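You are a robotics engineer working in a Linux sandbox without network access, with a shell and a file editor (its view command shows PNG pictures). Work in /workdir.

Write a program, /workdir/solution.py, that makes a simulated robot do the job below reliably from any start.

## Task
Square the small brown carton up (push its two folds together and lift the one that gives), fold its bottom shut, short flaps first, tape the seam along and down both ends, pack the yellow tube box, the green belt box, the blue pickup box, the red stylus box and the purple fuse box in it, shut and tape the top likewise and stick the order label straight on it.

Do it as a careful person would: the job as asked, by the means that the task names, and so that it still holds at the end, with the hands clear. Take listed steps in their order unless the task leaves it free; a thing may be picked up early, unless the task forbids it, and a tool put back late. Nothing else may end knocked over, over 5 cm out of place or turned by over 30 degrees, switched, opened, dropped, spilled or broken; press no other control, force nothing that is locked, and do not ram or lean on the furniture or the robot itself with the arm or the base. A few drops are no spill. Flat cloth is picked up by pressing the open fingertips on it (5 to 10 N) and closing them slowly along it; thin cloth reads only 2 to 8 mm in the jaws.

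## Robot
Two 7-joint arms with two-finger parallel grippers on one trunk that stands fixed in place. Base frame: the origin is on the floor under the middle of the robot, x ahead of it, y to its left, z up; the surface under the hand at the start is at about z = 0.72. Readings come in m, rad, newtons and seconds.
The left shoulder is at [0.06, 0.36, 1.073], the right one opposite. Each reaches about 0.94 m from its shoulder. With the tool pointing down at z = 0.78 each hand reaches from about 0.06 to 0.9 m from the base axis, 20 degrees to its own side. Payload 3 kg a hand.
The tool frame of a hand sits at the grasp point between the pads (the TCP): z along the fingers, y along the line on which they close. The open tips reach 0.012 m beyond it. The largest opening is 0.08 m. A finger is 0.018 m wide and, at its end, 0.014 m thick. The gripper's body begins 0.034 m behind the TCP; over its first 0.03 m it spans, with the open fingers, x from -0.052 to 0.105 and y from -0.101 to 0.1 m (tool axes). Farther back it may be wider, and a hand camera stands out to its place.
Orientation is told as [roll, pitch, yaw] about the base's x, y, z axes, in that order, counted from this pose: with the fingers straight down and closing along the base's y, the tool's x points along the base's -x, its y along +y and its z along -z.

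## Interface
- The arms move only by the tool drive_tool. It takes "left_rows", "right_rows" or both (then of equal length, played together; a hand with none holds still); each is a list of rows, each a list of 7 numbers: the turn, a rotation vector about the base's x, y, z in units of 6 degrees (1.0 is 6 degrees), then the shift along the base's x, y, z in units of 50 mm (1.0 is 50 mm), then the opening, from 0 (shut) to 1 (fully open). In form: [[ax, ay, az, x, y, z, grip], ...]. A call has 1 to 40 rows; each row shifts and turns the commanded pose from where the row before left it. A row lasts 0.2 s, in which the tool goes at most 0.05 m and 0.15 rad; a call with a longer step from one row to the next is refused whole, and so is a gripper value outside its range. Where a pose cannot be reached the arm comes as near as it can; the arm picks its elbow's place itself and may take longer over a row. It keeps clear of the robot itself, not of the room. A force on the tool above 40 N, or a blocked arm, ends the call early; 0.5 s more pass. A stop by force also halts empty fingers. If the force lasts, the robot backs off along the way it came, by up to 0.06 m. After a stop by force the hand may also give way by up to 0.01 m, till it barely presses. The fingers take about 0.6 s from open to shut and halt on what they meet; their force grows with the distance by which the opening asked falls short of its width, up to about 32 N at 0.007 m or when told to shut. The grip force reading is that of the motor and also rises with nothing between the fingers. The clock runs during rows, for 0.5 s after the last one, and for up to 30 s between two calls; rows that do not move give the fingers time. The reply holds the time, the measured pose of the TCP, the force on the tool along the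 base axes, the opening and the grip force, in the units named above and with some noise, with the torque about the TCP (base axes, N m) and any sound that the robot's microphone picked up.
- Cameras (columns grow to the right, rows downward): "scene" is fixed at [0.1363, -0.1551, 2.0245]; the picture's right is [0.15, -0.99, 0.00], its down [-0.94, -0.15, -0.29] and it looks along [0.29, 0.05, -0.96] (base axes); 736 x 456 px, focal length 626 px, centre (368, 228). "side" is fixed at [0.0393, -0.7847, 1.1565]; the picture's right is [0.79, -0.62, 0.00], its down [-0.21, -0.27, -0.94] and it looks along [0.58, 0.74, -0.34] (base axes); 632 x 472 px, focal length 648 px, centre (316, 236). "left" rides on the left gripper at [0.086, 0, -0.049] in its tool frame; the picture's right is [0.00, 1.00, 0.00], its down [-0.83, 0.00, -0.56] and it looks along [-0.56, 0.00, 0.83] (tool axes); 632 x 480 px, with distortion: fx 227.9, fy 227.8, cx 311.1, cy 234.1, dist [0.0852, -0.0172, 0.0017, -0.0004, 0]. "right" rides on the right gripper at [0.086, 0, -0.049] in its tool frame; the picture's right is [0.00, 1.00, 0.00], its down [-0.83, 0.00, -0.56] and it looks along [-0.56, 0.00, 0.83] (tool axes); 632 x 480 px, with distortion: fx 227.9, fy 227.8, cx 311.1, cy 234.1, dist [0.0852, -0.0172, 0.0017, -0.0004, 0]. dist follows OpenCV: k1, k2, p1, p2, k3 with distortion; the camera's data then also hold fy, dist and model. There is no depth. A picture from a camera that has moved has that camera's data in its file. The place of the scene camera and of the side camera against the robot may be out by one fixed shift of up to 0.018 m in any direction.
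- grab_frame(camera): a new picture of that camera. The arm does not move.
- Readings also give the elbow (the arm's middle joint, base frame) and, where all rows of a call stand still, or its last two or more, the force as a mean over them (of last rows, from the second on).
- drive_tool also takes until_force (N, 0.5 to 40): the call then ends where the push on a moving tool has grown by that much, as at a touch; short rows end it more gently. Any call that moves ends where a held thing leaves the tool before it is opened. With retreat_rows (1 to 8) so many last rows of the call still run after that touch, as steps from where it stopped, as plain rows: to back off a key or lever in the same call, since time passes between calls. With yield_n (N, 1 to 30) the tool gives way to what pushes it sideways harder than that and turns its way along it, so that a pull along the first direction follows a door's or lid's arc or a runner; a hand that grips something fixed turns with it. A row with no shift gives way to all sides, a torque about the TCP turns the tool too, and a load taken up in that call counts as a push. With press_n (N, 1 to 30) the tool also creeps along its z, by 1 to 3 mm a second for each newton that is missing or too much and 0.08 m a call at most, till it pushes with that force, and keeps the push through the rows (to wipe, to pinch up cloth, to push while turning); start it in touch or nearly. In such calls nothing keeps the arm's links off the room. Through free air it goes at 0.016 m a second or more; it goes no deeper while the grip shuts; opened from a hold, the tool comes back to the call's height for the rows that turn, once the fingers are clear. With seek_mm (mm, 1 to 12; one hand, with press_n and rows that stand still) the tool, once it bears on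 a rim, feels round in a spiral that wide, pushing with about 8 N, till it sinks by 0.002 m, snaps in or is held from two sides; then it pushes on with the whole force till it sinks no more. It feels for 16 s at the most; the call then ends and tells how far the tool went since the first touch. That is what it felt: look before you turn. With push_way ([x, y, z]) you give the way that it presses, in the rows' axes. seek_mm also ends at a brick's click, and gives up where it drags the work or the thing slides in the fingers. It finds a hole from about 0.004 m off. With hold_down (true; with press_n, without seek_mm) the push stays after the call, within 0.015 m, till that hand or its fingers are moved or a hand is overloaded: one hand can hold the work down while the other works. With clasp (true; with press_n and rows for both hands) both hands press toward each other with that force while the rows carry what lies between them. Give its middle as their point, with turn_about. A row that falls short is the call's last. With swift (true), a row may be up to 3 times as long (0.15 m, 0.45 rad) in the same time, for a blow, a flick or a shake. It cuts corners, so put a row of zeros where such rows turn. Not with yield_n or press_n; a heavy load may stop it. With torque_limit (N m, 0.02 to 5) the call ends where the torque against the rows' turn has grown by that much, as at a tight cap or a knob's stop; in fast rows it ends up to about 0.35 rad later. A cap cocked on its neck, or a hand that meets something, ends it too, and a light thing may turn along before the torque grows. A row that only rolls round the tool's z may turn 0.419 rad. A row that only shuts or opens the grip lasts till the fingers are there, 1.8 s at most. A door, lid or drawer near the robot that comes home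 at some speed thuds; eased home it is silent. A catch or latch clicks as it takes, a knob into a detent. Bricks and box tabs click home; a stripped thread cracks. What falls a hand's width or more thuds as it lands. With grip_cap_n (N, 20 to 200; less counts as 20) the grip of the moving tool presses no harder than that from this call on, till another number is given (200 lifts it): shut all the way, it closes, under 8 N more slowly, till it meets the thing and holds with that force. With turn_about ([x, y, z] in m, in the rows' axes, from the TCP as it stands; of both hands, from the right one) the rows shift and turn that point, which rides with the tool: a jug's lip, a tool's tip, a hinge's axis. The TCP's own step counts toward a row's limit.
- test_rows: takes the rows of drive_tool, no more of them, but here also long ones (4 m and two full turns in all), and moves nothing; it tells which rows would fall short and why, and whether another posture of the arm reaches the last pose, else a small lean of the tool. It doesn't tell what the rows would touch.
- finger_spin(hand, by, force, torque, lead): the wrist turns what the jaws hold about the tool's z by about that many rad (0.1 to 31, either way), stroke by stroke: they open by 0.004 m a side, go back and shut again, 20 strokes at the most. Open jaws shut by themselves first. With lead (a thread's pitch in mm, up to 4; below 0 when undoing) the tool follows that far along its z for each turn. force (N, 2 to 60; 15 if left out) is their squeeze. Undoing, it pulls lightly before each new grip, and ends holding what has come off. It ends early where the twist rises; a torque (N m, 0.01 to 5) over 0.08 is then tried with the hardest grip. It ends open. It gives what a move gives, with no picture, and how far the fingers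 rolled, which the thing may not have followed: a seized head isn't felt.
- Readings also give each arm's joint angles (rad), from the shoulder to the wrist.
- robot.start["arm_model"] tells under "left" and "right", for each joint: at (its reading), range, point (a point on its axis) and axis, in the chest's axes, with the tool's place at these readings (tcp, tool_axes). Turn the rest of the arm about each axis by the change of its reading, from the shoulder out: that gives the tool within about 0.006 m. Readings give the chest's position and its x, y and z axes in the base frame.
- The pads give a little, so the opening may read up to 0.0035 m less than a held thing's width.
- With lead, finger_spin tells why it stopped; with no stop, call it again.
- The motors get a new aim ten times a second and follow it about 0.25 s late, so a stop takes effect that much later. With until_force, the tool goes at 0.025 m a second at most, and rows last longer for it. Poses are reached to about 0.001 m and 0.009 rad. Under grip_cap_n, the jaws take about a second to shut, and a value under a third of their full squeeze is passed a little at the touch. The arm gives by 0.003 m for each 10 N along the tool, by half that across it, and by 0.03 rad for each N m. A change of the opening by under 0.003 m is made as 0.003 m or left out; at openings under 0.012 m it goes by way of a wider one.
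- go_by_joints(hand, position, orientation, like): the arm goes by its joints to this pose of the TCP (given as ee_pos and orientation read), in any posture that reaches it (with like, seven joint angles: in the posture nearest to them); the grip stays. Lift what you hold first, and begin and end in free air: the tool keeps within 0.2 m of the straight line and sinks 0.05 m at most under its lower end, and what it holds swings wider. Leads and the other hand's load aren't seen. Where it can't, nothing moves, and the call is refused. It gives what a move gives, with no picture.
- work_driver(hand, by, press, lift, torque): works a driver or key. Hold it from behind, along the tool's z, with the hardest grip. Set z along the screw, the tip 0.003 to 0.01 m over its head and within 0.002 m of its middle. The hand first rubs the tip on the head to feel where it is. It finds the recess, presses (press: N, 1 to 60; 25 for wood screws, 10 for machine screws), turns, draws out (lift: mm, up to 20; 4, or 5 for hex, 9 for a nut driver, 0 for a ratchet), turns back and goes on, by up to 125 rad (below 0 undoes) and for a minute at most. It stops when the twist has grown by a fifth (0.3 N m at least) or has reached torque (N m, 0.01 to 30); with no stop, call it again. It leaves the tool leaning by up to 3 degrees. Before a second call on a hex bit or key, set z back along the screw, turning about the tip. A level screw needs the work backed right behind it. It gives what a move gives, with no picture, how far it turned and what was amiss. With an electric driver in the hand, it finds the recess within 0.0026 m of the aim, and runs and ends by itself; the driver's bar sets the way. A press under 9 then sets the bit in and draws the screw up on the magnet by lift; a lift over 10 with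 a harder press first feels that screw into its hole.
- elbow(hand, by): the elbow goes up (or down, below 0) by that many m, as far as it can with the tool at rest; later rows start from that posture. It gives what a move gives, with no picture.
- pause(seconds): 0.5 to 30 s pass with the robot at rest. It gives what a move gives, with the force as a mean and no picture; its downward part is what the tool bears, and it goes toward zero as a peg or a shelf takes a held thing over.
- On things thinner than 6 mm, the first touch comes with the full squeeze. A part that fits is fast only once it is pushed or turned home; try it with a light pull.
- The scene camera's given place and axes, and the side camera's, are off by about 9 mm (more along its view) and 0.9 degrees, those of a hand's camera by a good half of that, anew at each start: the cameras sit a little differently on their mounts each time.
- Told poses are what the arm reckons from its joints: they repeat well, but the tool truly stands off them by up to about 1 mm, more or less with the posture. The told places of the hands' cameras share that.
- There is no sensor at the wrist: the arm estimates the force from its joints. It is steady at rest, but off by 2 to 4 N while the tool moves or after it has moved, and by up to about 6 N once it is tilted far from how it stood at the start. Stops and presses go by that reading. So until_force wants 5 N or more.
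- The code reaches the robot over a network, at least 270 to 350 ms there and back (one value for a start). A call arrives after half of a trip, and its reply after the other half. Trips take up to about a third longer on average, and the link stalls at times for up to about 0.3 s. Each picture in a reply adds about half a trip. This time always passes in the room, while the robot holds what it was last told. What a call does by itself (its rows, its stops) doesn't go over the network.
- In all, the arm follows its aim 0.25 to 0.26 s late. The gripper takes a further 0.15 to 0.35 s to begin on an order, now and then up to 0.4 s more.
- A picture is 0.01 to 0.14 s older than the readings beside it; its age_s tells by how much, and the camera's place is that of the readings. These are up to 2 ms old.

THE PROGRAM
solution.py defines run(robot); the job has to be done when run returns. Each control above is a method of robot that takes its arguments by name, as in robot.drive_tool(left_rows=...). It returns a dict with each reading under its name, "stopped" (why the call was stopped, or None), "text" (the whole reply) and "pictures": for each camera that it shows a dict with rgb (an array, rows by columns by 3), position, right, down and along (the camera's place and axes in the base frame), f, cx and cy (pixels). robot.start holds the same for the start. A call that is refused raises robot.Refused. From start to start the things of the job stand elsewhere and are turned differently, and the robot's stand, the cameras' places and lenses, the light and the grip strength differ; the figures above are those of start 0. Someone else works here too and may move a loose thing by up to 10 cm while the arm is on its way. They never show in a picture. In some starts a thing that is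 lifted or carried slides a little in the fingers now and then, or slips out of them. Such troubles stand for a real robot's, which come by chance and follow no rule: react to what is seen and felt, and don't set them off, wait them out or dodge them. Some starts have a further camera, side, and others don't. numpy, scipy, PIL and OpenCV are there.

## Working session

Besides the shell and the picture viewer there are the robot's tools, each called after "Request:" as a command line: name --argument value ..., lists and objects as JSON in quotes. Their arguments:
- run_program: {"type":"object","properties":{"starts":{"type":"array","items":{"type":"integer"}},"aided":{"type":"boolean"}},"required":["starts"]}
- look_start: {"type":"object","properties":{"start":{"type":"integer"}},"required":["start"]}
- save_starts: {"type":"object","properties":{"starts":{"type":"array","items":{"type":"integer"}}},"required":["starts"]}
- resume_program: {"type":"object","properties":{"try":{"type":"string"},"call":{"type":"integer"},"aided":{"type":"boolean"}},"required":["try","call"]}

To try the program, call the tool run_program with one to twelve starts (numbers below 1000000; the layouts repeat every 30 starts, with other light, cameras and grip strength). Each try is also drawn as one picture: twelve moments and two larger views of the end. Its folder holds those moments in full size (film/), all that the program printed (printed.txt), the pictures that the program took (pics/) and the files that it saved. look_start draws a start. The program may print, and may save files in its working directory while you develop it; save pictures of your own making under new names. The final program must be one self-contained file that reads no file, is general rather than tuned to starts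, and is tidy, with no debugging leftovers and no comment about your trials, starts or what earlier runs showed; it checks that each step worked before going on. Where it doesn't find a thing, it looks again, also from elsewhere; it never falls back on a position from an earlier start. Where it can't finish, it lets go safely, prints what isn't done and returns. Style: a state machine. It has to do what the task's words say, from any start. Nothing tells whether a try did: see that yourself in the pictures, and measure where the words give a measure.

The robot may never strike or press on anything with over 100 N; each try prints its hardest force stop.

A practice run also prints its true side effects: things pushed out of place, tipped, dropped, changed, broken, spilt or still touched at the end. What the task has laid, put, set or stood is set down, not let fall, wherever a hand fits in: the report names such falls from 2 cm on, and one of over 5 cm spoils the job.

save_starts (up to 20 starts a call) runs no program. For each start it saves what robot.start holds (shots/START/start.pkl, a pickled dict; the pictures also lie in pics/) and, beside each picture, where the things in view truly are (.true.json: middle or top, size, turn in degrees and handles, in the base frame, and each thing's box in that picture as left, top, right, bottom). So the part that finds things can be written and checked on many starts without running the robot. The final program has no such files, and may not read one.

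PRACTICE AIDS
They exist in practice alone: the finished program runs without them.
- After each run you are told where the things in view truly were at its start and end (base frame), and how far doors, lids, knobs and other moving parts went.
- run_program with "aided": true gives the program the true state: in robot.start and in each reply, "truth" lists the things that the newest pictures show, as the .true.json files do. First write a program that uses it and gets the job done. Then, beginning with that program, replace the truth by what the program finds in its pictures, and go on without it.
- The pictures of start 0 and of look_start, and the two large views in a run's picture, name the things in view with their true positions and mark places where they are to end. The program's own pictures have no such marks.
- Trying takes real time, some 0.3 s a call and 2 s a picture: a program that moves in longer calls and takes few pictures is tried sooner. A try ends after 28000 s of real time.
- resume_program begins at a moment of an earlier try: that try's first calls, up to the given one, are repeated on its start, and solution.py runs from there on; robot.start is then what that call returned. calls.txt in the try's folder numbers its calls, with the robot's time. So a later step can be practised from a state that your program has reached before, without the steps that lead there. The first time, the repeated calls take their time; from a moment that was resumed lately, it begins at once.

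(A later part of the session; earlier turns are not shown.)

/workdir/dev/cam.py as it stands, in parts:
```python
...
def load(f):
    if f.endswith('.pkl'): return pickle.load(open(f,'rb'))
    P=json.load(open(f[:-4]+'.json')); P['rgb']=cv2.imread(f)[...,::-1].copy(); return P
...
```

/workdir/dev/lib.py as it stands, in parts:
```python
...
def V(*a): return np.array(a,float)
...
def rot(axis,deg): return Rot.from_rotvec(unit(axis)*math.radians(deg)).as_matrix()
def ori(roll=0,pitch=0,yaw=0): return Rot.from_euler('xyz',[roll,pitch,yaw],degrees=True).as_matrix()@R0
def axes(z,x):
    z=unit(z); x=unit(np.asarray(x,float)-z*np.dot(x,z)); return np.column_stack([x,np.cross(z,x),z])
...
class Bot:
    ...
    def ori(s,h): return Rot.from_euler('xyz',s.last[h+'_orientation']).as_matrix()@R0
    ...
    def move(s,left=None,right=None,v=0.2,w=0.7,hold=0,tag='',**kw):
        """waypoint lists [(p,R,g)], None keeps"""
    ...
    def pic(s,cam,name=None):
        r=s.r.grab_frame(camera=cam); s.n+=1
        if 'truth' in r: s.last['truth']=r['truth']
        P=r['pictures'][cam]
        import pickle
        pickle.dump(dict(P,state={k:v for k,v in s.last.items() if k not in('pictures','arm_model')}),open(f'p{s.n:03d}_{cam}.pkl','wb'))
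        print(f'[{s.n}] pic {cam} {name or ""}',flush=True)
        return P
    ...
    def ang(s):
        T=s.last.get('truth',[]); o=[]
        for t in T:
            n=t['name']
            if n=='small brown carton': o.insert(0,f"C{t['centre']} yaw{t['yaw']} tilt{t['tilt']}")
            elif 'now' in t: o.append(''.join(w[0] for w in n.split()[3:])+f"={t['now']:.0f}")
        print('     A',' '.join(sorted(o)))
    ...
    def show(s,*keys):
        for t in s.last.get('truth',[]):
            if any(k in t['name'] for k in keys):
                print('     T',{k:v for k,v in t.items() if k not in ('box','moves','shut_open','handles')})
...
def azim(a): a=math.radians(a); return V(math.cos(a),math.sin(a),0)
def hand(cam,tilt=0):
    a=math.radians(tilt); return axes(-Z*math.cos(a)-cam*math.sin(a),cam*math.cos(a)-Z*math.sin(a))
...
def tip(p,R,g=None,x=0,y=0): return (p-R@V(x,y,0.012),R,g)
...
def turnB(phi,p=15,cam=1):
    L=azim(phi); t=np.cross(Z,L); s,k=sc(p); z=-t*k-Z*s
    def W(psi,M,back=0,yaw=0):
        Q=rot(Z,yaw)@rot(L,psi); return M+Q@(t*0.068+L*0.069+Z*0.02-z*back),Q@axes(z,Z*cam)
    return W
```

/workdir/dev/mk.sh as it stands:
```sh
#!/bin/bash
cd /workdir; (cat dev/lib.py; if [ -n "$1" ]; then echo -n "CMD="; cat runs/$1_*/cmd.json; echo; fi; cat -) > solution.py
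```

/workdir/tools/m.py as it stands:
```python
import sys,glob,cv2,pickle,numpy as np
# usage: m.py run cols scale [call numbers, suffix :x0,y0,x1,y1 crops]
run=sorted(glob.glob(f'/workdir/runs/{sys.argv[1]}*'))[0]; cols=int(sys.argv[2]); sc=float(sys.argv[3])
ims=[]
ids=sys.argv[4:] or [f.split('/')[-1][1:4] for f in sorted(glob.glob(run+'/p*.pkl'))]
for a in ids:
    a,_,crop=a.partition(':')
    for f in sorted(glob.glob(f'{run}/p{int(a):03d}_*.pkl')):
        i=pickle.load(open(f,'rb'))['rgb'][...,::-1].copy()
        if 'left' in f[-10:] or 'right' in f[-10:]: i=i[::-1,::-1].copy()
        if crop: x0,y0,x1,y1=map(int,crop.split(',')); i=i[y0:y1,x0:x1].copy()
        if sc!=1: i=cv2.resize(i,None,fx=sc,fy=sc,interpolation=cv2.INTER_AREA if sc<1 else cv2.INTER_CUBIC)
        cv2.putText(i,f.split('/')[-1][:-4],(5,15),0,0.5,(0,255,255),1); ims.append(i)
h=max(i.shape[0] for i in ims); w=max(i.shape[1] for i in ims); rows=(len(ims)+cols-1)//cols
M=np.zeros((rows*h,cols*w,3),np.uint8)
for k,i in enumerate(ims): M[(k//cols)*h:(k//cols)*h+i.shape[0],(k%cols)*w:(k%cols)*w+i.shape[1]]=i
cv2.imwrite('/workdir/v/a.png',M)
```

Request:
resume_program --try "runs/037_start0" --call 75 --aided true

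```text
start 0: the program ran to its end; ended at 248 s after 32 calls; force stops 1, the hardest at 47 N; side effects: none; picture: runs/039_start0/film.png
truly, at the start (base frame, m): small brown carton middle [0.528, -0.084, 0.732], turned -90.0 degrees; yellow tube box middle [0.679, 0.102, 0.747], turned -90.0 degrees; small brown carton inside top [0.491, -0.084, 0.801], turned -90.0 degrees; green belt box middle [0.599, 0.103, 0.741], turned -90.0 degrees; blue pickup box middle [0.514, 0.148, 0.747], turned -90.0 degrees; red stylus box middle [0.513, 0.068, 0.743], turned -90.0 degrees; purple fuse box middle [0.434, 0.104, 0.741], turned -90.0 degrees; order label middle [0.614, -0.41, 0.805], turned -90.0 degrees; small brown carton back wall middle [0.527, -0.219, 0.74], turned to 178.0 degrees (shut 90.0, open 0.0); small brown carton back top flap middle [0.604, -0.22, 0.74], turned to 0.0 degrees (shut 90.0, open 0.0); small brown carton right wall middle [0.527, -0.252, 0.734], turned to 2.0 degrees (shut 90.0, open 0.0); small brown carton right top flap middle [0.6, -0.252, 0.734], turned to -0.0 degrees (shut 90.0, open 0.0); packing job board middle [0.552, -0.202, 0.725], turned -90.0 degrees; small brown carton back bottom flap middle [0.449, -0.219, 0.74], turned to 0.0 degrees (shut 90.0, open 0.0); small brown carton right bottom flap middle [0.453, -0.251, 0.734], turned to -0.0 degrees (shut 90.0, open 0.0); label feeder middle [0.652, -0.41, 0.767], turned -90.0 degrees
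truly, at the end (base frame, m): small brown carton middle [0.568, -0.248, 0.841], turned 6.0 degrees; yellow tube box middle [0.679, 0.102, 0.747], turned -90.0 degrees; small brown carton inside top [0.561, -0.179, 0.879], turned 6.0 degrees; green belt box middle [0.599, 0.103, 0.741], turned -90.0 degrees; blue pickup box middle [0.514, 0.148, 0.747], turned -90.0 degrees; red stylus box middle [0.514, 0.068, 0.743], turned -90.0 degrees; purple fuse box middle [0.434, 0.104, 0.741], turned -90.0 degrees; order label middle [0.614, -0.41, 0.805], turned -90.0 degrees; small brown carton back bottom flap middle [0.564, -0.143, 0.884], turned to 90.3 degrees (shut 90.0, open 0.0); small brown carton back wall middle [0.56, -0.109, 0.841], turned to 92.5 degrees (shut 90.0, open 0.0); small brown carton left bottom flap middle [0.497, -0.186, 0.881], turned to 89.9 degrees (shut 90.0, open 0.0); small brown carton right bottom flap middle [0.631, -0.17, 0.881], turned to 89.9 degrees (shut 90.0, open 0.0); small brown carton front bottom flap middle [0.565, -0.213, 0.884], turned to 90.3 degrees (shut 90.0, open 0.0); small brown carton left wall middle [0.463, -0.188, 0.841], turned to 87.5 degrees (shut 90.0, open 0.0); small brown carton right wall middle [0.666, -0.168, 0.841], turned to 87.5 degrees (shut 90.0, open 0.0); small brown carton back top flap middle [0.56, -0.108, 0.764], turned to -1.3 degrees (shut 90.0, open 0.0)
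truly, parts that move: small brown carton back wall turns from 90 (shut) to 0 (open) degrees: 178 at the start, 92.5 to 178 on the way, 92.5 at the end; small brown carton back top flap turns from 90 (shut) to 0 (open) degrees: 0 at the start, -3.2 to 2.3 on the way, -1.3 at the end; small brown carton right wall turns from 90 (shut) to 0 (open) degrees: 2 at the start, 2 to 87.5 on the way, 87.5 at the end; small brown carton right top flap turns from 90 (shut) to 0 (open) degrees: -0 at the start, -0 to -0 on the way, -0 at the end; small brown carton back bottom flap turns from 90 (shut) to 0 (open) degrees: 0 at the start, 0 to 90.3 on the way, 90.3 at the end; small brown carton right bottom flap turns from 90 (shut) to 0 (open) degrees: -0 at the start, -0 to 90 on the way, 89.9 at the end; small brown carton left bottom flap turns from 90 (shut) to 0 (open) degrees: 90 at the start, 89.9 to 90 on the way, 89.9 at the end; small brown carton front bottom flap turns from 90 (shut) to 0 (open) degrees: 90.3 at the start, 90.3 to 90.3 on the way, 90.3 at the end
7 N (the readings are from after the stop); the commanded pose is now the measured one']
     l p=[0.5221, -0.1038, 0.9004] e=[ 2.7 -3.4 23.9] er=[-0.9 -1.4 -0.3] F=[0.7, 0.0, 2.4] T=[-0.05, -0.02, 0.25] w=0.0006 gf=0.2 q=[-0.099, 0.956, 1.077, 1.641, -0.654, 1.154, -1.803]
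     A C[0.563, -0.24, 0.843] yaw4.0 tilt90 bbf=90 btf=0 bw=92 fbf=90 ftf=1 lbf=90 ltf=5 lw=88
[24] left left rows=3 real=13.8 t=245.1 stop=None 
     l p=[0.5214, -0.1038, 0.8999] e=[-0.7  0.  -0.5] er=[0. 0. 0.] F=[-0.04, 1.76, 3.64] T=[-0.12, -0.08, 0.31] w=0.0239 gf=0.1 q=[-0.101, 0.956, 1.077, 1.644, -0.656, 1.15, -1.801]
[25] left left rows=2 real=8.6 t=246.4 stop=None 
     l p=[0.543, -0.095, 0.9717] e=[-1.6 -0.5 -1.4] er=[ 0.2  0.4 -0.3] F=[-0.7, 0.9, -0.3] T=[-0.08, -0.22, 0.24] w=0.0241 gf=0.0 q=[-0.101, 0.901, 1.122, 1.51, -0.567, 1.337, -1.861]
[26] pic side 
[27] pic scene 
     A C[0.568, -0.248, 0.841] yaw6.0 tilt90 bbf=90 btf=-1 bw=92 fbf=90 lbf=90 ltf=5 lw=88 rbf=90
     T {'name': 'small brown carton', 'centre': [0.568, -0.248, 0.841], 'size': [0.2, 0.086, 0.004], 'yaw': 6.0, 'tilt': 90, 'foot_top_z': [0.798, 0.885]}
     T {'name': 'small brown carton inside', 'top': [0.561, -0.179, 0.879], 'size': [0.188, 0.123], 'yaw': 6.0}
     T {'name': 'small brown carton back bottom flap', 'centre': [0.564, -0.143, 0.884], 'axis': [1.0, 0.1, 0.0], 'pivot': [0.56, -0.109, 0.885], 'now': 90.3}
     T {'name': 'small brown carton back wall', 'centre': [0.56, -0.109, 0.841], 'axis': [0.0, 0.0, 1.0], 'pivot': [0.66, -0.101, 0.841], 'now': 92.5}
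     T {'name': 'small brown carton left bottom flap', 'centre': [0.497, -0.186, 0.881], 'axis': [-0.06, 1.0, 0.0], 'pivot': [0.463, -0.188, 0.881], 'now': 89.9}
     T {'name': 'small brown carton right bottom flap', 'centre': [0.631, -0.17, 0.881], 'axis': [0.06, -1.0, 0.0], 'pivot': [0.666, -0.168, 0.881], 'now': 89.9}
     T {'name': 'small brown carton front bottom flap', 'centre': [0.565, -0.213, 0.884], 'axis': [-1.0, -0.1, 0.0], 'pivot': [0.568, -0.248, 0.885], 'now': 90.3}
     T {'name': 'small brown carton left wall', 'centre': [0.463, -0.188, 0.841], 'axis': [0.0, 0.0, 1.0], 'pivot': [0.461, -0.121, 0.841], 'now': 87.5}
     T {'name': 'small brown carton back top flap', 'centre': [0.56, -0.108, 0.764], 'axis': [-1.0, -0.1, 0.0], 'pivot': [0.56, -0.109, 0.798], 'now': -1.3}
     T {'name': 'small brown carton left top flap', 'centre': [0.466, -0.188, 0.768], 'axis': [0.06, -1.0, 0.0], 'pivot': [0.463, -0.188, 0.802], 'now': 5.1}
```

```bash
cd /workdir; sed 's/ q=.*//; s/ T=\[[^]]*\]//; s/ real=[0-9.]*//' runs/039_start0/printed.txt | cut -c1-400 | grep -v "^     T"; python3 tools/m.py 039 3 0.7
```

```text
[1] joints right t=196.9 stop=None 
     r p=[0.4995, -0.4503, 1.0495] e=[-0.5 -0.3 -0.5] er=[-0.1  0.1  0. ] F=[0.4, 1.0, -1.0] w=0.0399 gf=0.1
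   TEST [ 0.26  -0.011  0.786] every row is in reach
   TEST [ 0.26  -0.081  0.786] every row is in reach
   TEST [0.26  0.059 0.786] every row is in reach
   TEST [ 0.26  -0.05   0.786] every row is in reach
   TEST [ 0.21  -0.011  0.786] left hand would fall short: row 4, 5 (row 4: the arm would meet the robot's body; short by 0.005 m and 0.0 rad; no clear posture reaches the last pose from here; it does with the tool turned by [-0.122, 0.157, -0.175] rad about the base axes)
[ 0.97  0.22 -0.  ] [-0.97437006 -0.22495105  0.        ]
[2] left left rows=24 t=204.2 stop=None 
     l p=[0.3688, -0.1346, 0.7939] e=[-0.3  0.5 -6.8] er=[ 0.2 -0.8  0.4] F=[3.6, -2.1, 1.2] w=0.0235 gf=0.2
[3] both left+right rows=16 t=208.3 stop=None 
     l p=[0.3739, -0.1337, 0.779] e=[ 0.2  0.3 -5.2] er=[ 0.2 -0.5  0.4] F=[3.9, -1.8, -1.1] w=0.0235 gf=0.1
     r p=[0.5442, -0.1651, 0.9128] e=[-0.4  0.3 -0.2] er=[-0.1 -0.1  0. ] F=[0.3, 0.3, -0.9] w=0.08 gf=0.1
[4] both right rows=4 t=209.9 stop=None 
     l p=[0.3734, -0.1337, 0.7788] e=[-0.3  0.3 -5.4] er=[ 0.2 -0.5  0.4] F=[3.4, -1.6, -0.9] w=0.0235 gf=0.1
     r p=[0.5446, -0.165, 0.899] e=[-0.   0.4  3. ] er=[-0.1 -0.1  0. ] F=[-0.6, -0.1, 5.9] w=0.08 gf=0.1
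[5] pic side 
[6] pic left 
     A C[0.528, -0.24, 0.841] yaw13.0 tilt90 bbf=90 btf=2 bw=92 fbf=90 ftf=-1 lbf=90 ltf=-0 lw=88
[7] both left rows=5 t=212.8 stop=None 
     l p=[0.3922, -0.1302, 0.7731] e=[-4.8 -1.6 -3.8] er=[-0.  -0.7 -0.1] F=[-4.2, -3.3, 3.6] w=0.0234 gf=0.0
     r p=[0.5451, -0.1652, 0.899] e=[0.5 0.2 3. ] er=[-0.1 -0.1  0. ] F=[2.6, 1.2, 5.3] w=0.0797 gf=0.1
     A C[0.529, -0.24, 0.841] yaw13.0 tilt90 bbf=90 btf=1 bw=92 fbf=90 ftf=-0 lbf=90 ltf=13 lw=88
[8] both left rows=3 t=214.2 stop=None 
     l p=[0.4018, -0.1278, 0.7696] e=[-4.5 -1.3 -4.4] er=[ 0.  -0.7 -0.1] F=[-3.0, -3.2, 2.6] w=0.0235 gf=0.1
     r p=[0.5458, -0.1653, 0.8989] e=[1.2 0.1 2.9] er=[-0.1 -0.1  0. ] F=[4.5, 1.4, 5.0] w=0.0793 gf=0.1
     A C[0.533, -0.241, 0.841] yaw12.0 tilt90 bbf=90 btf=1 bw=92 fbf=90 ftf=-0 lbf=90 ltf=17 lw=88
[9] both left rows=4 t=216.2 stop=None 
     l p=[0.4054, -0.1265, 0.7689] e=[-0.9 -0.  -5.1] er=[ 0.5 -0.6 -0.2] F=[0.16, -3.99, 0.77] w=0.0 gf=22.0
     r p=[0.5455, -0.1646, 0.8988] e=[0.9 0.8 2.8] er=[-0.1 -0.1 -0.1] F=[2.83, 2.89, 6.07] w=0.0796 gf=0.0
[10] pic side 
     A C[0.531, -0.24, 0.841] yaw8.0 tilt90 bbf=90 btf=1 bw=92 fbf=90 ftf=-1 lbf=90 ltf=10 lw=88
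[11] both right rows=10 t=219.6 stop=None 
     l p=[0.4067, -0.1261, 0.7686] e=[ 0.4  0.4 -5.4] er=[ 0.5 -0.6 -0.1] F=[4.0, -1.7, 0.5] w=0.0 gf=21.8
     r p=[0.4989, -0.4503, 1.0499] e=[-1.1 -0.3 -0.1] er=[ 0.  -0.2  0.1] F=[0.5, 1.5, -0.6] w=0.08 gf=0.0
     A C[0.535, -0.241, 0.841] yaw7.0 tilt90 bbf=90 btf=1 bw=92 ftf=-1 lbf=90 ltf=5 lw=88
[12] left left rows=4 t=221.3 stop=None 
     l p=[0.4064, -0.126, 0.8186] e=[ 0.1  0.5 -5.4] er=[ 0.5 -0.6 -0.2] F=[3.1, -2.1, 0.2] w=0.0 gf=22.1
     A C[0.535, -0.239, 0.841] yaw6.0 tilt90 bbf=90 btf=1 bw=92 fbf=90 ftf=-1 lbf=90 ltf=5 lw=88
[13] left left rows=15 t=225.1 stop=None 
     l p=[0.4662, -0.112, 0.9367] e=[-0.1  0.6 -5.3] er=[ 0.1 -0.6 -0.4] F=[-0.8, 0.0, 1.0] w=0.0 gf=22.1
[14] pic side 
     A C[0.535, -0.238, 0.841] yaw6.0 tilt90 bbf=90 btf=1 bw=92 fbf=90 ftf=-1 lbf=90 ltf=5 lw=88
[15] left left rows=3 t=227.0 stop=None 
     l p=[0.4664, -0.112, 0.9253] e=[ 0.1  0.6 -4.7] er=[ 0.  -0.6 -0.4] F=[-0.4, 1.5, -0.2] w=0.0 gf=21.9
     A C[0.535, -0.238, 0.841] yaw6.0 tilt90 bbf=90 btf=1 bw=92 fbf=90 ftf=-1 lbf=90 ltf=5 lw=88
[16] left left rows=3 t=228.9 stop=None 
     l p=[0.4665, -0.112, 0.9254] e=[ 0.2  0.6 -4.6] er=[ 0.  -0.6 -0.4] F=[-0.2, 1.45, -0.08] w=0.0241 gf=0.0
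     A C[0.535, -0.238, 0.841] yaw6.0 tilt90 bbf=90 btf=1 bw=92 fbf=90 ftf=-1 lbf=90 ltf=5 lw=88
[17] left left rows=17 t=233.1 stop=None 
     l p=[0.3966, -0.1281, 0.8583] e=[ 0.6  0.8 -6.1] er=[ 0.2 -0.5 -0. ] F=[5.0, -1.5, -0.4] w=0.048 gf=0.2
[18] pic side 
     A C[0.535, -0.238, 0.841] yaw6.0 tilt90 bbf=90 btf=1 bw=92 fbf=90 ftf=-1 lbf=90 ltf=5 lw=88
[19] left left rows=4 t=235.3 stop=None 
     l p=[0.4333, -0.1193, 0.8485] e=[-0.3  0.9 -5.5] er=[ 0.2 -0.5  0. ] F=[4.0, -2.0, 1.0] w=0.048 gf=0.1
     A C[0.561, -0.236, 0.841] yaw4.0 tilt90 bbf=90 btf=1 bw=92 fbf=90 lbf=90 ltf=5 lw=88
[20] left left rows=4 t=237.5 stop=None 
     l p=[0.4333, -0.1194, 0.8487] e=[-0.3  0.8 -5.3] er=[ 0.2 -0.5 -0. ] F=[4.19, -2.04, 1.0] w=0.0 gf=23.7
     A C[0.561, -0.236, 0.841] yaw4.0 tilt90 bbf=90 btf=1 bw=92 fbf=90 lbf=90 ltf=5 lw=88
[21] left left rows=16 t=241.6 stop=None 
     l p=[0.5199, -0.1035, 0.8998] e=[ 0.5 -3.1 11.3] er=[-0.7 -1.1 -0.4] F=[-6.7, 0.3, 34.5] w=0.0 gf=23.9
[22] pic side 
     A C[0.562, -0.239, 0.841] yaw4.0 tilt90 bbf=90 btf=-2 bw=92 fbf=90 ftf=2 lbf=90 ltf=5 lw=88
[23] left left rows=3 t=243.3 stop=stopped in row 2 (left hand): the force on the tool passed its limit at 47 N (the readings are from after the stop); the commanded pose is now the measured one ['stopped in row 2 (left hand): the force on the tool passed its limit at 47 N (the readings are from after the stop); the commanded pose is now the measured one']
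     l p=[0.5221, -0.1038, 0.9004] e=[ 2.7 -3.4 23.9] er=[-0.9 -1.4 -0.3] F=[0.7, 0.0, 2.4] w=0.0006 gf=0.2
     A C[0.563, -0.24, 0.843] yaw4.0 tilt90 bbf=90 btf=0 bw=92 fbf=90 ftf=1 lbf=90 ltf=5 lw=88
[24] left left rows=3 t=245.1 stop=None 
     l p=[0.5214, -0.1038, 0.8999] e=[-0.7  0.  -0.5] er=[0. 0. 0.] F=[-0.04, 1.76, 3.64] w=0.0239 gf=0.1
[25] left left rows=2 t=246.4 stop=None 
     l p=[0.543, -0.095, 0.9717] e=[-1.6 -0.5 -1.4] er=[ 0.2  0.4 -0.3] F=[-0.7, 0.9, -0.3] w=0.0241 gf=0.0
[26] pic side 
[27] pic scene 
     A C[0.568, -0.248, 0.841] yaw6.0 tilt90 bbf=90 btf=-1 bw=92 fbf=90 lbf=90 ltf=5 lw=88 rbf=90
```

View /workdir/v/a.png

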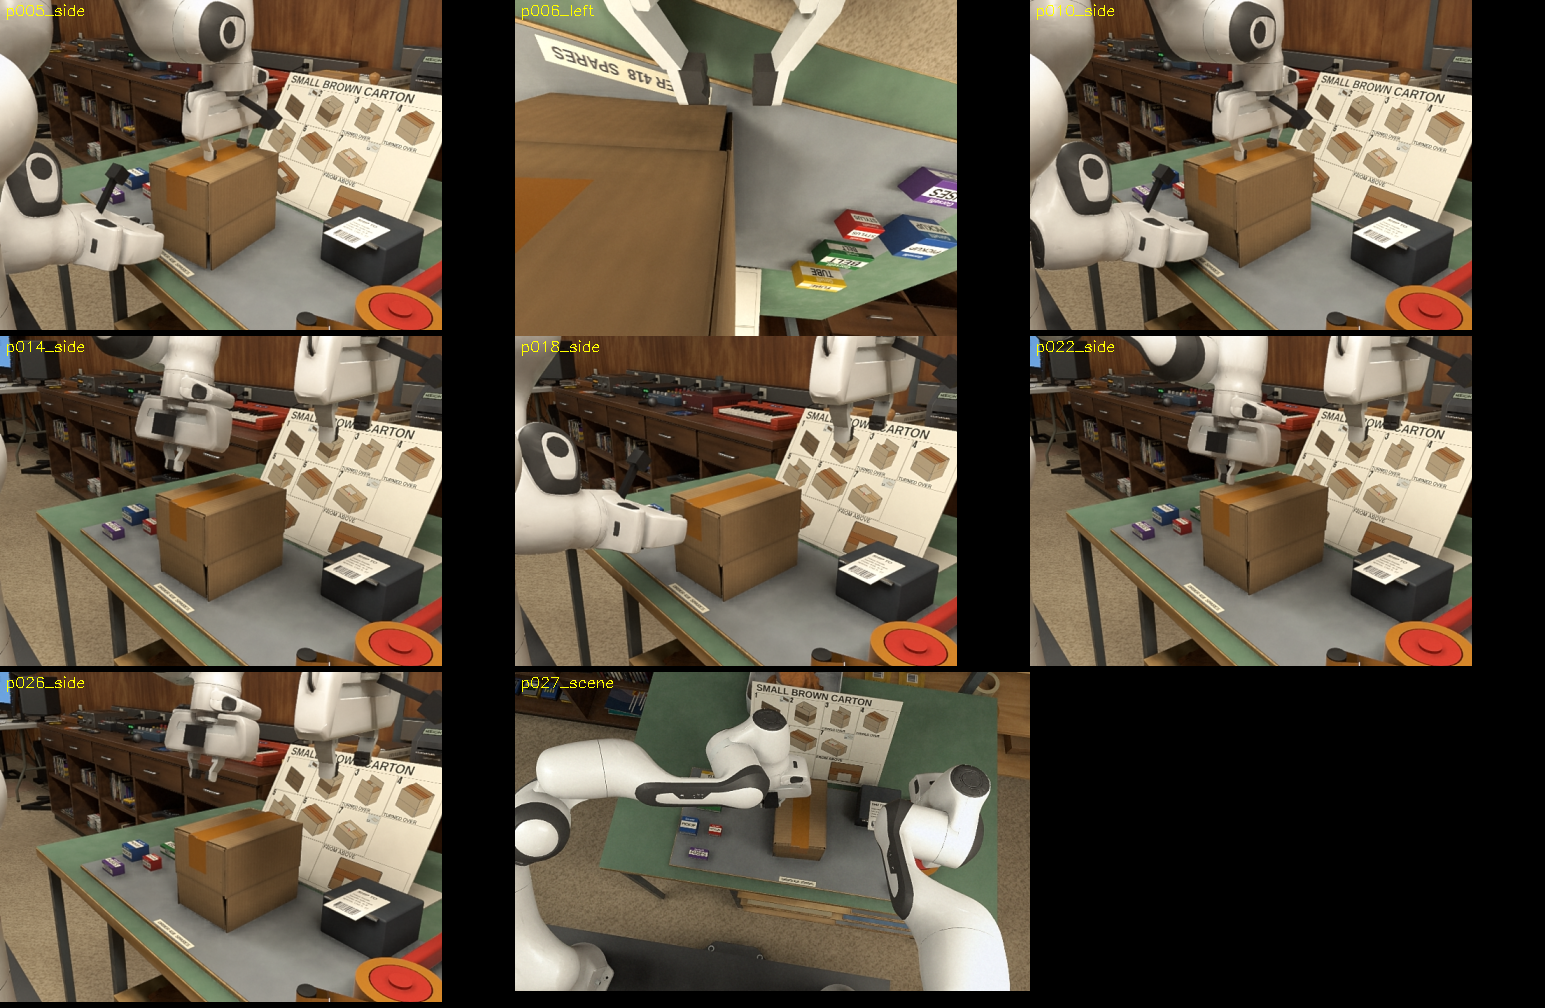

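```bash
cd /workdir; head -90 runs/039_start0/calls.txt | tail -17 | tr '\n' ';'; dev/mk.sh <<'E'
def run(robot):
    b=Bot(robot); b.g['left']=1; b.g['right']=0.5
    phi=103; c=V(0.5154,-0.1721,0); L=azim(phi); t=np.cross(Z,L); M=c+Z*0.8085; M2=c+Z*0.834; U=turnB(phi,10)
    piv=c-t*0.099+Z*0.73; A=29
    def top(a,pre):
        Q=rot(L,a); return tip(piv+Q@(t*0.028+Z*(0.157-pre)),rot(L,max(0,a-8))@hand(t,0)@rot(Z,0),0.6,x=0.009)
    P=piv+rot(L,A)@(t*0.196)+L*0.069-t*0.028-Z*0.011; Rp=axes(-t,Z); M1=piv+rot(L,A)@(M-piv)
    def W(psi,M,back=0):
        Q=rot(L,psi-A); return M+Q@(P-M1+t*back),Q@Rp
    b.move(left=[(V(0.40,-0.05,1.04),ori(yaw=-90),0.4),(P+t*0.06+Z*0.15,rot(L,45)@Rp),(P+t*0.11+Z*0.02,Rp),(P+t*0.11,)],tag='left')
    b.move(right=[top(0,-0.06),top(0,-0.012),top(0,0.003)],v=[0.2,0.08,0.03],hold=1,tag='both'); b.ang()
    for As in ((3,6,10),(15,20),(25,A)):
        b.move(right=[top(a,0.003) for a in As],v=0.06,hold=1,tag='right'); b.ang()
    b.pic('side'); b.pic('left')
    b.move(left=[W(A,M1,0.04),W(A,M1)],v=[0.15,0.06],hold=1,tag='both'); b.ang()
    b.move(left=(None,None,0),hold=3,tag='both'); b.pic('side'); b.pic('left'); b.ang()
    if b.last['left_gripper_width']<0.001: return
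    b.move(right=[top(A,-0.05),(V(0.55,-0.45,1.05),ori())],tag='both'); b.ang()
    b.move(left=[W(A,M1+Z*0.02),W(60,M+Z*0.08),W(90,M2+Z*0.03),W(90,M2+Z*0.012)],hold=1,tag='left'); b.pic('side'); b.ang()
    b.move(left=[W(90,M2)],v=0.03,hold=1,tag='left'); b.ang()
    b.move(left=(None,None,0.4),hold=2,tag='left'); b.ang()
    b.move(left=[W(90,M2,0.06),(*U(20,M2+Z*0.06,0.06),0.6),U(0,M2,0.05)],hold=1,tag='left'); b.pic('left'); b.ang()
    b.move(left=U(0,M2,-0.005),v=0.08,hold=1,tag='left'); b.ang()
    b.move(left=(None,None,0),hold=3,tag='left'); b.ang()
    if b.last['left_gripper_width']<0.001: return
    b.move(left=[U(0,M2+Z*0.04,-0.005),U(45,M2+Z*0.05,-0.005),U(90,M2+Z*0.03,-0.005),U(90,M+Z*0.012,-0.005)],hold=1,tag='left'); b.pic('side'); b.ang()
    b.move(left=[U(90,M,-0.005)],v=0.03,hold=1,tag='left'); b.ang()
    b.move(left=(None,None,0.3),hold=2,tag='left')
    b.move(left=[U(90,M,0.1)],tag='left'); b.pic('side'); b.pic('scene'); b.ang(); b.show('carton')
E
```

```text
74 191.6 s drive_tool;75 191.9 s grab_frame;76 196.9 s go_by_joints;77 197.2 s test_rows;78 197.6 s test_rows;79 197.9 s test_rows;80 198.2 s test_rows;81 198.6 s test_rows;82 204.2 s drive_tool;83 208.3 s drive_tool;84 209.9 s drive_tool;85 210.2 s grab_frame;86 210.8 s grab_frame;87 212.8 s drive_tool;88 214.2 s drive_tool;89 216.2 s drive_tool;90 216.6 s grab_frame;
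```

Request:
resume_program --try "runs/039_start0" --call 76 --aided true

```text
start 0: the program ran to its end; ended at 247 s after 27 calls; force stops 0; side effects: none; picture: runs/040_start0/film.png
truly, at the start (base frame, m): small brown carton middle [0.528, -0.084, 0.732], turned -90.0 degrees; yellow tube box middle [0.679, 0.102, 0.747], turned -90.0 degrees; small brown carton inside top [0.491, -0.084, 0.801], turned -90.0 degrees; green belt box middle [0.599, 0.103, 0.741], turned -90.0 degrees; blue pickup box middle [0.514, 0.148, 0.747], turned -90.0 degrees; red stylus box middle [0.513, 0.068, 0.743], turned -90.0 degrees; purple fuse box middle [0.434, 0.104, 0.741], turned -90.0 degrees; order label middle [0.614, -0.41, 0.805], turned -90.0 degrees; small brown carton back wall middle [0.527, -0.219, 0.74], turned to 178.0 degrees (shut 90.0, open 0.0); small brown carton back top flap middle [0.604, -0.22, 0.74], turned to 0.0 degrees (shut 90.0, open 0.0); small brown carton right wall middle [0.527, -0.252, 0.734], turned to 2.0 degrees (shut 90.0, open 0.0); small brown carton right top flap middle [0.6, -0.252, 0.734], turned to -0.0 degrees (shut 90.0, open 0.0); packing job board middle [0.552, -0.202, 0.725], turned -90.0 degrees; small brown carton back bottom flap middle [0.449, -0.219, 0.74], turned to 0.0 degrees (shut 90.0, open 0.0); small brown carton right bottom flap middle [0.453, -0.251, 0.734], turned to -0.0 degrees (shut 90.0, open 0.0); label feeder middle [0.652, -0.41, 0.767], turned -90.0 degrees
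truly, at the end (base frame, m): small brown carton middle [0.536, -0.238, 0.775], turned -167.0 degrees; yellow tube box middle [0.679, 0.102, 0.747], turned -90.0 degrees; small brown carton inside top [0.52, -0.17, 0.738], turned -167.0 degrees; green belt box middle [0.599, 0.103, 0.741], turned -90.0 degrees; blue pickup box middle [0.514, 0.148, 0.747], turned -90.0 degrees; red stylus box middle [0.513, 0.068, 0.743], turned -90.0 degrees; purple fuse box middle [0.434, 0.104, 0.741], turned -90.0 degrees; order label middle [0.614, -0.41, 0.805], turned -90.0 degrees; small brown carton back top flap middle [0.499, -0.104, 0.852], turned to 0.2 degrees (shut 90.0, open 0.0); small brown carton left top flap middle [0.617, -0.148, 0.849], turned to 0.0 degrees (shut 90.0, open 0.0); small brown carton front top flap middle [0.536, -0.238, 0.852], turned to -0.1 degrees (shut 90.0, open 0.0); small brown carton right top flap middle [0.418, -0.194, 0.849], turned to 0.0 degrees (shut 90.0, open 0.0); small brown carton back wall middle [0.499, -0.104, 0.775], turned to 92.5 degrees (shut 90.0, open 0.0); small brown carton left wall middle [0.617, -0.148, 0.775], turned to 87.5 degrees (shut 90.0, open 0.0); small brown carton back bottom flap middle [0.507, -0.138, 0.732], turned to 90.2 degrees (shut 90.0, open 0.0); small brown carton right wall middle [0.418, -0.194, 0.775], turned to 87.5 degrees (shut 90.0, open 0.0)
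truly, parts that move: small brown carton back wall turns from 90 (shut) to 0 (open) degrees: 178 at the start, 92.5 to 178 on the way, 92.5 at the end; small brown carton back top flap turns from 90 (shut) to 0 (open) degrees: 0 at the start, -1.3 to 2.5 on the way, 0.2 at the end; small brown carton right wall turns from 90 (shut) to 0 (open) degrees: 2 at the start, 2 to 87.5 on the way, 87.5 at the end; small brown carton right top flap turns from 90 (shut) to 0 (open) degrees: -0 at the start, -0 to -0 on the way, 0 at the end; small brown carton back bottom flap turns from 90 (shut) to 0 (open) degrees: 0 at the start, 0 to 90.3 on the way, 90.2 at the end; small brown carton right bottom flap turns from 90 (shut) to 0 (open) degrees: -0 at the start, -0 to 90 on the way, 90 at the end; small brown carton front bottom flap turns from 90 (shut) to 0 (open) degrees: 90.3 at the start, 90.3 to 90.3 on the way, 90.3 at the end; small brown carton left bottom flap turns from 90 (shut) to 0 (open) degrees: 90 at the start, 89.9 to 90 on the way, 89.9 at the end
  0.1 -0.2] F=[-0.9, 0.0, -1.7] T=[0.06, -0.08, 0.18] w=0.0032 gf=32.3
[22] pic side 
     A C[0.536, -0.237, 0.783] yaw-167.0 tilt88 bbf=90 btf=-1 bw=92 ftf=-0 lbf=90 ltf=0 lw=88 rtf=0
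[23] left left rows=3 real=11.5 t=242.3 stop=None 
     l p=[0.5174, -0.1004, 0.8714] e=[-1.1  0.2 -0.2] er=[ 0.1  0.2 -0.2] F=[0.3, 1.2, 0.4] T=[-0.01, 0.18, 0.22] w=0.0032 gf=32.3
     A C[0.536, -0.238, 0.775] yaw-167.0 tilt90 bbf=90 btf=0 bw=92 ftf=-0 lbf=90 ltf=0 lw=88 rtf=0
[24] left left rows=3 real=8.9 t=244.1 stop=None 
     l p=[0.5174, -0.1004, 0.8714] e=[-1.1  0.2 -0.2] er=[ 0.1  0.2 -0.2] F=[0.39, 0.61, 0.09] T=[-0.01, 0.15, 0.25] w=0.0243 gf=0.1
[25] left left rows=3 real=5.3 t=245.7 stop=None 
     l p=[0.5356, -0.0963, 0.9753] e=[-0.7  0.2  0.3] er=[-0.   0.1 -0. ] F=[-0.2, -0.1, 0.7] T=[-0.12, -0.08, -0.03] w=0.0243 gf=0.1
[26] pic side 
[27] pic scene 
     A C[0.536, -0.238, 0.775] yaw-167.0 tilt90 bbf=90 btf=0 bw=92 ftf=-0 ltf=0 lw=88 rtf=0 rw=88
     T {'name': 'small brown carton', 'centre': [0.536, -0.238, 0.775], 'size': [0.2, 0.086, 0.004], 'yaw': -167.0, 'tilt': 90, 'foot_top_z': [0.732, 0.818]}
     T {'name': 'small brown carton inside', 'top': [0.52, -0.17, 0.738], 'size': [0.188, 0.123], 'yaw': -167.0}
     T {'name': 'small brown carton back top flap', 'centre': [0.499, -0.104, 0.852], 'axis': [0.97, 0.22, 0.0], 'pivot': [0.499, -0.104, 0.818], 'now': 0.2}
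     T {'name': 'small brown carton left top flap', 'centre': [0.617, -0.148, 0.849], 'axis': [0.26, -0.96, 0.0], 'pivot': [0.617, -0.148, 0.814], 'now': 0.0}
     T {'name': 'small brown carton front top flap', 'centre': [0.536, -0.238, 0.852], 'axis': [-0.97, -0.22, 0.0], 'pivot': [0.536, -0.238, 0.818], 'now': -0.1}
     T {'name': 'small brown carton right top flap', 'centre': [0.418, -0.194, 0.849], 'axis': [-0.26, 0.96, 0.0], 'pivot': [0.418, -0.194, 0.814], 'now': 0.0}
     T {'name': 'small brown carton back wall', 'centre': [0.499, -0.104, 0.775], 'axis': [0.0, 0.0, -1.0], 'pivot': [0.402, -0.128, 0.775], 'now': 92.5}
     T {'name': 'small brown carton left wall', 'centre': [0.617, -0.148, 0.775], 'axis': [0.0, 0.0, -1.0], 'pivot': [0.597, -0.083, 0.775], 'now': 87.5}
     T {'name': 'small brown carton back bottom flap', 'centre': [0.507, -0.138, 0.732], 'axis': [-0.97, -0.22, 0.0], 'pivot': [0.499, -0.104, 0.732], 'now': 90.2}
     T {'name': 'small brown carton right wall', 'centre': [0.418, -0.194, 0.775], 'axis': [0.0, 0.0, -1.0], 'pivot': [0.438, -0.258, 0.775], 'now': 87.5}
```

```bash
cd /workdir; cat > tools/p.sh <<'E'
#!/bin/bash
sed 's/ q=.*//; s/ T=\[[^]]*\]//; s/ real=[0-9.]*//; s/ stop=None//; s/ bbf=9.//; s/ fbf=9.//; s/ lbf=9.//; s/ rbf=9.//; s/ rows=[0-9]*//' /workdir/runs/$1*/printed.txt | cut -c1-${2:-220}
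E
chmod +x tools/p.sh; tools/p.sh 040; python3 tools/m.py 040 3 0.6
```

```text
[1] left left t=202.3 
     l p=[0.3491, -0.1396, 0.8139] e=[-0.3  0.  -0.1] er=[-0.  0.  0.] F=[4.9, -3.3, 0.1] w=0.0315 gf=0.1
[2] both right t=206.3 
     l p=[0.3491, -0.1392, 0.8138] e=[-0.3  0.4 -0.2] er=[-0. -0. -0.] F=[4.8, -3.2, 0.1] w=0.0315 gf=0.0
     r p=[0.5938, -0.154, 0.8989] e=[0.5 0.1 2.9] er=[ 0.1 -0.1 -0.1] F=[-0.9, 0.1, 6.6] w=0.0478 gf=0.2
     A C[0.528, -0.24, 0.842] yaw13.0 tilt90 bw=92 ltf=-0 lw=88 rw=88
[3] right right t=208.0 
     r p=[0.6201, -0.1486, 0.9006] e=[-0.1 -0.7  2.4] er=[ 0.4 -0.3  0.1] F=[-1.8, -0.9, 5.4] w=0.0478 gf=0.4
     A C[0.548, -0.236, 0.856] yaw14.0 tilt90 bw=92 ltf=-0 lw=88 rw=88
[4] right right t=209.8 
     r p=[0.6495, -0.1415, 0.8964] e=[ 0.9 -0.1  2.2] er=[0.2 0.  0.1] F=[1.5, 0.7, 4.1] w=0.0478 gf=0.0
     A C[0.571, -0.231, 0.868] yaw14.0 tilt89 bw=92 ltf=-0 lw=88 rw=88
[5] right right t=211.5 
     r p=[0.6741, -0.1362, 0.888] e=[ 1.  -0.5  1.8] er=[ 0.3 -0.1 -0.1] F=[1.1, 1.9, 3.7] w=0.0478 gf=0.0
     A C[0.594, -0.226, 0.874] yaw15.0 tilt89 btf=2 bw=92 ltf=-0 rw=88
[6] pic side 
[7] pic left 
[8] both left t=215.0 
     l p=[0.4563, -0.1152, 0.8136] e=[-0.3 -0.3 -0.4] er=[-0.  -0.   0.1] F=[4.6, -2.3, -0.3] w=0.0315 gf=0.1
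     r p=[0.674, -0.1363, 0.888] e=[ 0.9 -0.6  1.8] er=[ 0.3 -0.1 -0.2] F=[2.1, 1.7, 3.7] w=0.0478 gf=0.0
     A C[0.594, -0.226, 0.874] yaw15.0 tilt89 btf=2 bw=92 ltf=-0 lw=88 rtf=-0 rw=88
[9] both left t=217.0 
     l p=[0.4562, -0.1153, 0.8136] e=[-0.4 -0.4 -0.4] er=[-0.2  0.1  0.1] F=[4.26, -2.64, 0.04] w=0.0032 gf=31.8
     r p=[0.6741, -0.1375, 0.8877] e=[ 1.  -1.8  1.5] er=[ 0.3 -0.1 -0.2] F=[1.84, -0.02, 3.74] w=0.0476 gf=0.1
[10] pic side 
[11] pic left 
     A C[0.591, -0.226, 0.875] yaw13.0 tilt89 btf=2 bw=92 ltf=0 lw=88 rtf=-0 rw=88
[12] both right t=221.6 
     l p=[0.456, -0.1152, 0.8135] e=[-0.6 -0.3 -0.5] er=[ 0.1  0.1 -0.1] F=[4.8, -2.0, -0.5] w=0.0032 gf=32.4
     r p=[0.5497, -0.4505, 1.0489] e=[-0.3 -0.5 -1.1] er=[ 0.1 -0.1 -0.2] F=[1.4, 0.8, -1.6] w=0.0478 gf=0.0
     A C[0.591, -0.227, 0.875] yaw13.0 tilt89 btf=1 bw=92 ftf=-0 ltf=0 lw=88 rtf=-0
[13] left left t=224.7 
     l p=[0.4265, -0.122, 0.9126] e=[-0.7 -0.4 -0.6] er=[ 0.1  0.3 -0.2] F=[1.7, -0.1, -1.1] w=0.0032 gf=32.0
[14] pic side 
     A C[0.561, -0.233, 0.848] yaw158.0 tilt90 btf=1 bw=92 ftf=-0 ltf=0 lw=88 rtf=-0
[15] left left t=226.6 
     l p=[0.4254, -0.1228, 0.9026] e=[-1.8 -1.2  1.4] er=[ 0.2 -0.1 -0.3] F=[0.4, -0.5, 4.6] w=0.0032 gf=32.1
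     A C[0.56, -0.234, 0.838] yaw102.0 tilt89 btf=0 bw=92 ftf=-0 ltf=0 lw=88 rtf=0
[16] left left t=228.9 
     l p=[0.4252, -0.123, 0.9027] e=[-2.  -1.4  1.5] er=[ 0.3 -0.  -0.4] F=[2.1, -0.52, 0.64] w=0.0322 gf=0.0
     A C[0.56, -0.238, 0.833] yaw102.0 tilt88 btf=0 bw=92 ftf=-0 ltf=0 lw=88 rtf=0
[17] left left t=231.7 
     l p=[0.3841, -0.1318, 0.8624] e=[-1.5 -0.6 -0.3] er=[-0.   0.2  0.2] F=[4.4, -2.1, 0.0] w=0.0484 gf=0.0
[18] pic left 
     A C[0.56, -0.238, 0.833] yaw102.0 tilt88 btf=0 bw=92 ftf=-0 ltf=0 lw=88 rtf=0
[19] left left t=234.1 
     l p=[0.4374, -0.1195, 0.8519] e=[-1.  -0.4 -1.2] er=[-0.   0.3  0.2] F=[3.9, -2.0, -1.0] w=0.0484 gf=0.0
     A C[0.56, -0.238, 0.833] yaw102.0 tilt88 btf=0 bw=92 ftf=-0 ltf=0 lw=88 rtf=0
[20] left left t=236.3 
     l p=[0.4373, -0.1196, 0.852] e=[-1.1 -0.5 -1.1] er=[-0.   0.3  0.2] F=[4.03, -2.19, -0.71] w=0.0032 gf=31.9
     A C[0.561, -0.233, 0.84] yaw-17.0 tilt90 btf=0 bw=92 ftf=-0 ltf=0 lw=88 rtf=0
[21] left left t=240.3 
     l p=[0.5178, -0.1007, 0.8831] e=[-0.7 -0.1 -0.5] er=[ 0.3  0.1 -0.2] F=[-0.9, 0.0, -1.7] w=0.0032 gf=32.3
[22] pic side 
     A C[0.536, -0.237, 0.783] yaw-167.0 tilt88 btf=-1 bw=92 ftf=-0 ltf=0 lw=88 rtf=0
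[23] left left t=242.3 
     l p=[0.5174, -0.1004, 0.8714] e=[-1.1  0.2 -0.2] er=[ 0.1  0.2 -0.2] F=[0.3, 1.2, 0.4] w=0.0032 gf=32.3
     A C[0.536, -0.238, 0.775] yaw-167.0 tilt90 btf=0 bw=92 ftf=-0 ltf=0 lw=88 rtf=0
[24] left left t=244.1 
     l p=[0.5174, -0.1004, 0.8714] e=[-1.1  0.2 -0.2] er=[ 0.1  0.2 -0.2] F=[0.39, 0.61, 0.09] w=0.0243 gf=0.1
[25] left left t=245.7 
     l p=[0.5356, -0.0963, 0.9753] e=[-0.7  0.2  0.3] er=[-0.   0.1 -0. ] F=[-0.2, -0.1, 0.7] w=0.0243 gf=0.1
[26] pic side 
[27] pic scene 
     A C[0.536, -0.238, 0.775] yaw-167.0 tilt90 btf=0 bw=92 ftf=-0 ltf=0 lw=88 rtf=0 rw=88
     T {'name': 'small brown carton', 'centre': [0.536, -0.238, 0.775], 'size': [0.2, 0.086, 0.004], 'yaw': -167.0, 'tilt': 90, 'foot_top_z': [0.732, 0.818]}
     T {'name': 'small brown carton inside', 'top': [0.52, -0.17, 0.738], 'size': [0.188, 0.123], 'yaw': -167.0}
     T {'name': 'small brown carton back top flap', 'centre': [0.499, -0.104, 0.852], 'axis': [0.97, 0.22, 0.0], 'pivot': [0.499, -0.104, 0.818], 'now': 0.2}
     T {'name': 'small brown carton left top flap', 'centre': [0.617, -0.148, 0.849], 'axis': [0.26, -0.96, 0.0], 'pivot': [0.617, -0.148, 0.814], 'now': 0.0}
     T {'name': 'small brown carton front top flap', 'centre': [0.536, -0.238, 0.852], 'axis': [-0.97, -0.22, 0.0], 'pivot': [0.536, -0.238, 0.818], 'now': -0.1}
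     T {'name': 'small brown carton right top flap', 'centre': [0.418, -0.194, 0.849], 'axis': [-0.26, 0.96, 0.0], 'pivot': [0.418, -0.194, 0.814], 'now': 0.0}
     T {'name': 'small brown carton back wall', 'centre': [0.499, -0.104, 0.775], 'axis': [0.0, 0.0, -1.0], 'pivot': [0.402, -0.128, 0.775], 'now': 92.5}
     T {'name': 'small brown carton left wall', 'centre': [0.617, -0.148, 0.775], 'axis': [0.0, 0.0, -1.0], 'pivot': [0.597, -0.083, 0.775], 'now': 87.5}
     T {'name': 'small brown carton back bottom flap', 'centre': [0.507, -0.138, 0.732], 'axis': [-0.97, -0.22, 0.0], 'pivot': [0.499, -0.104, 0.732], 'now': 90.2}
     T {'name': 'small brown carton right wall', 'centre': [0.418, -0.194, 0.775], 'axis': [0.0, 0.0, -1.0], 'pivot': [0.438, -0.258, 0.775], 'now': 87.5}
```

View /workdir/v/a.png

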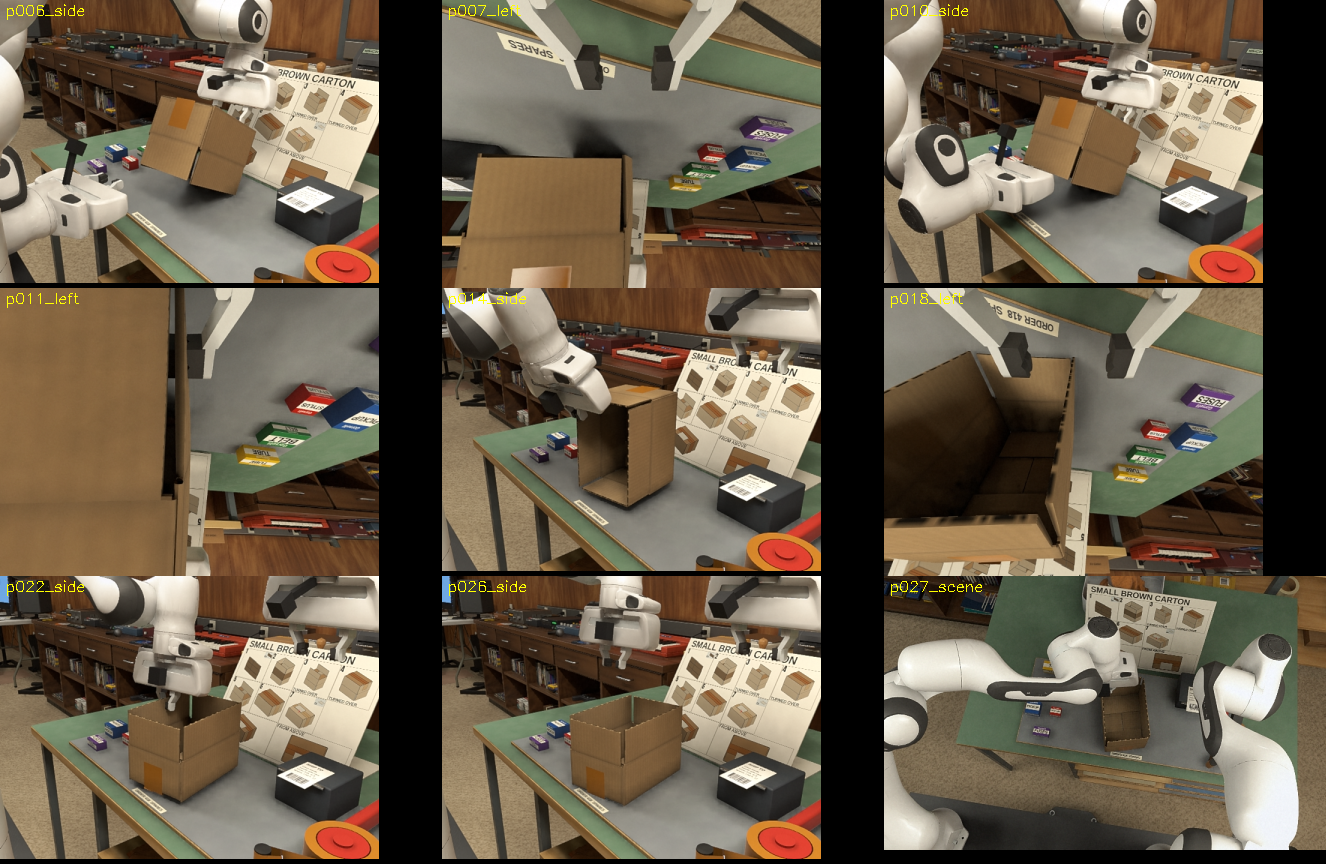

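```bash
cd /workdir; cat > dev/truth.py <<'E'
import json,glob,numpy as np
def truth(s):
    T={}
    for f in glob.glob(f'/workdir/shots/{s}/pics/*.true.json'):
        for t in json.load(open(f))['things']: T[t['name']]=t
    B=np.array(T['packing job board']['centre'][:2]) if 'packing job board' in T else np.array(T['label feeder']['centre'][:2])-[0.101,-0.208]
    return T,B
E
cat > /tmp/b.py <<'E'
from truth import *
import cv2,math
S=420; W,H=300,205; M=np.full((H*6,W*5,3),255,np.uint8)
col={'yellow':(0,200,230),'green':(0,140,0),'blue':(200,60,0),'red ':(0,0,220),'purple':(160,0,130)}
for s in range(30):
    T,B=truth(s); o=np.array([(s%5)*W+200,(s//5)*H+110])
    def px(p): return (o+np.array([-(p[1]-B[1]),-(p[0]-B[0])])*S).astype(np.int32)
    def rect(c,sz,yaw,k,th=1):
        a=math.radians(yaw); u=np.array([math.cos(a),math.sin(a)])*sz[0]/2; v=np.array([-math.sin(a),math.cos(a)])*sz[1]/2; c=np.array(c[:2])
        P=np.array([px(c+u+v),px(c+u-v),px(c-u-v),px(c-u+v)]); cv2.fillPoly(M,[P],k) if th<0 else cv2.polylines(M,[P],True,k,th)
    rect(B+[0,0.09],(0.6,0.33),90,(150,150,150)); rect(B+[0.101,-0.18],(0.06,0.118),90,(0,0,0))
    t=T['small brown carton']; rect(np.array(t['centre'][:2])+[0,-0.0675],(0.335,0.222),t['yaw'],(60,110,160))
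    rect(B+[-0.055,0.01],(0.142,0.208),90,(255,0,255))
    for n,t in T.items():
        for k,c in col.items():
            if n.startswith(k) and 'box' in n:
                rect(t['centre'],t['size'],t['yaw'],c,-1)
                if t['tilt']>3: cv2.putText(M,str(t['tilt']),tuple(px(t['centre'])+[-8,4]),0,0.35,(0,0,0),1)
    cv2.putText(M,f'{s} ({B[0]:.2f},{B[1]:.2f})',tuple(o+[-120,-88]),0,0.45,(0,0,0),1)
cv2.imwrite('/workdir/v/a.png',M)
E
./k /tmp/b.py
```

```text
(no output)
```

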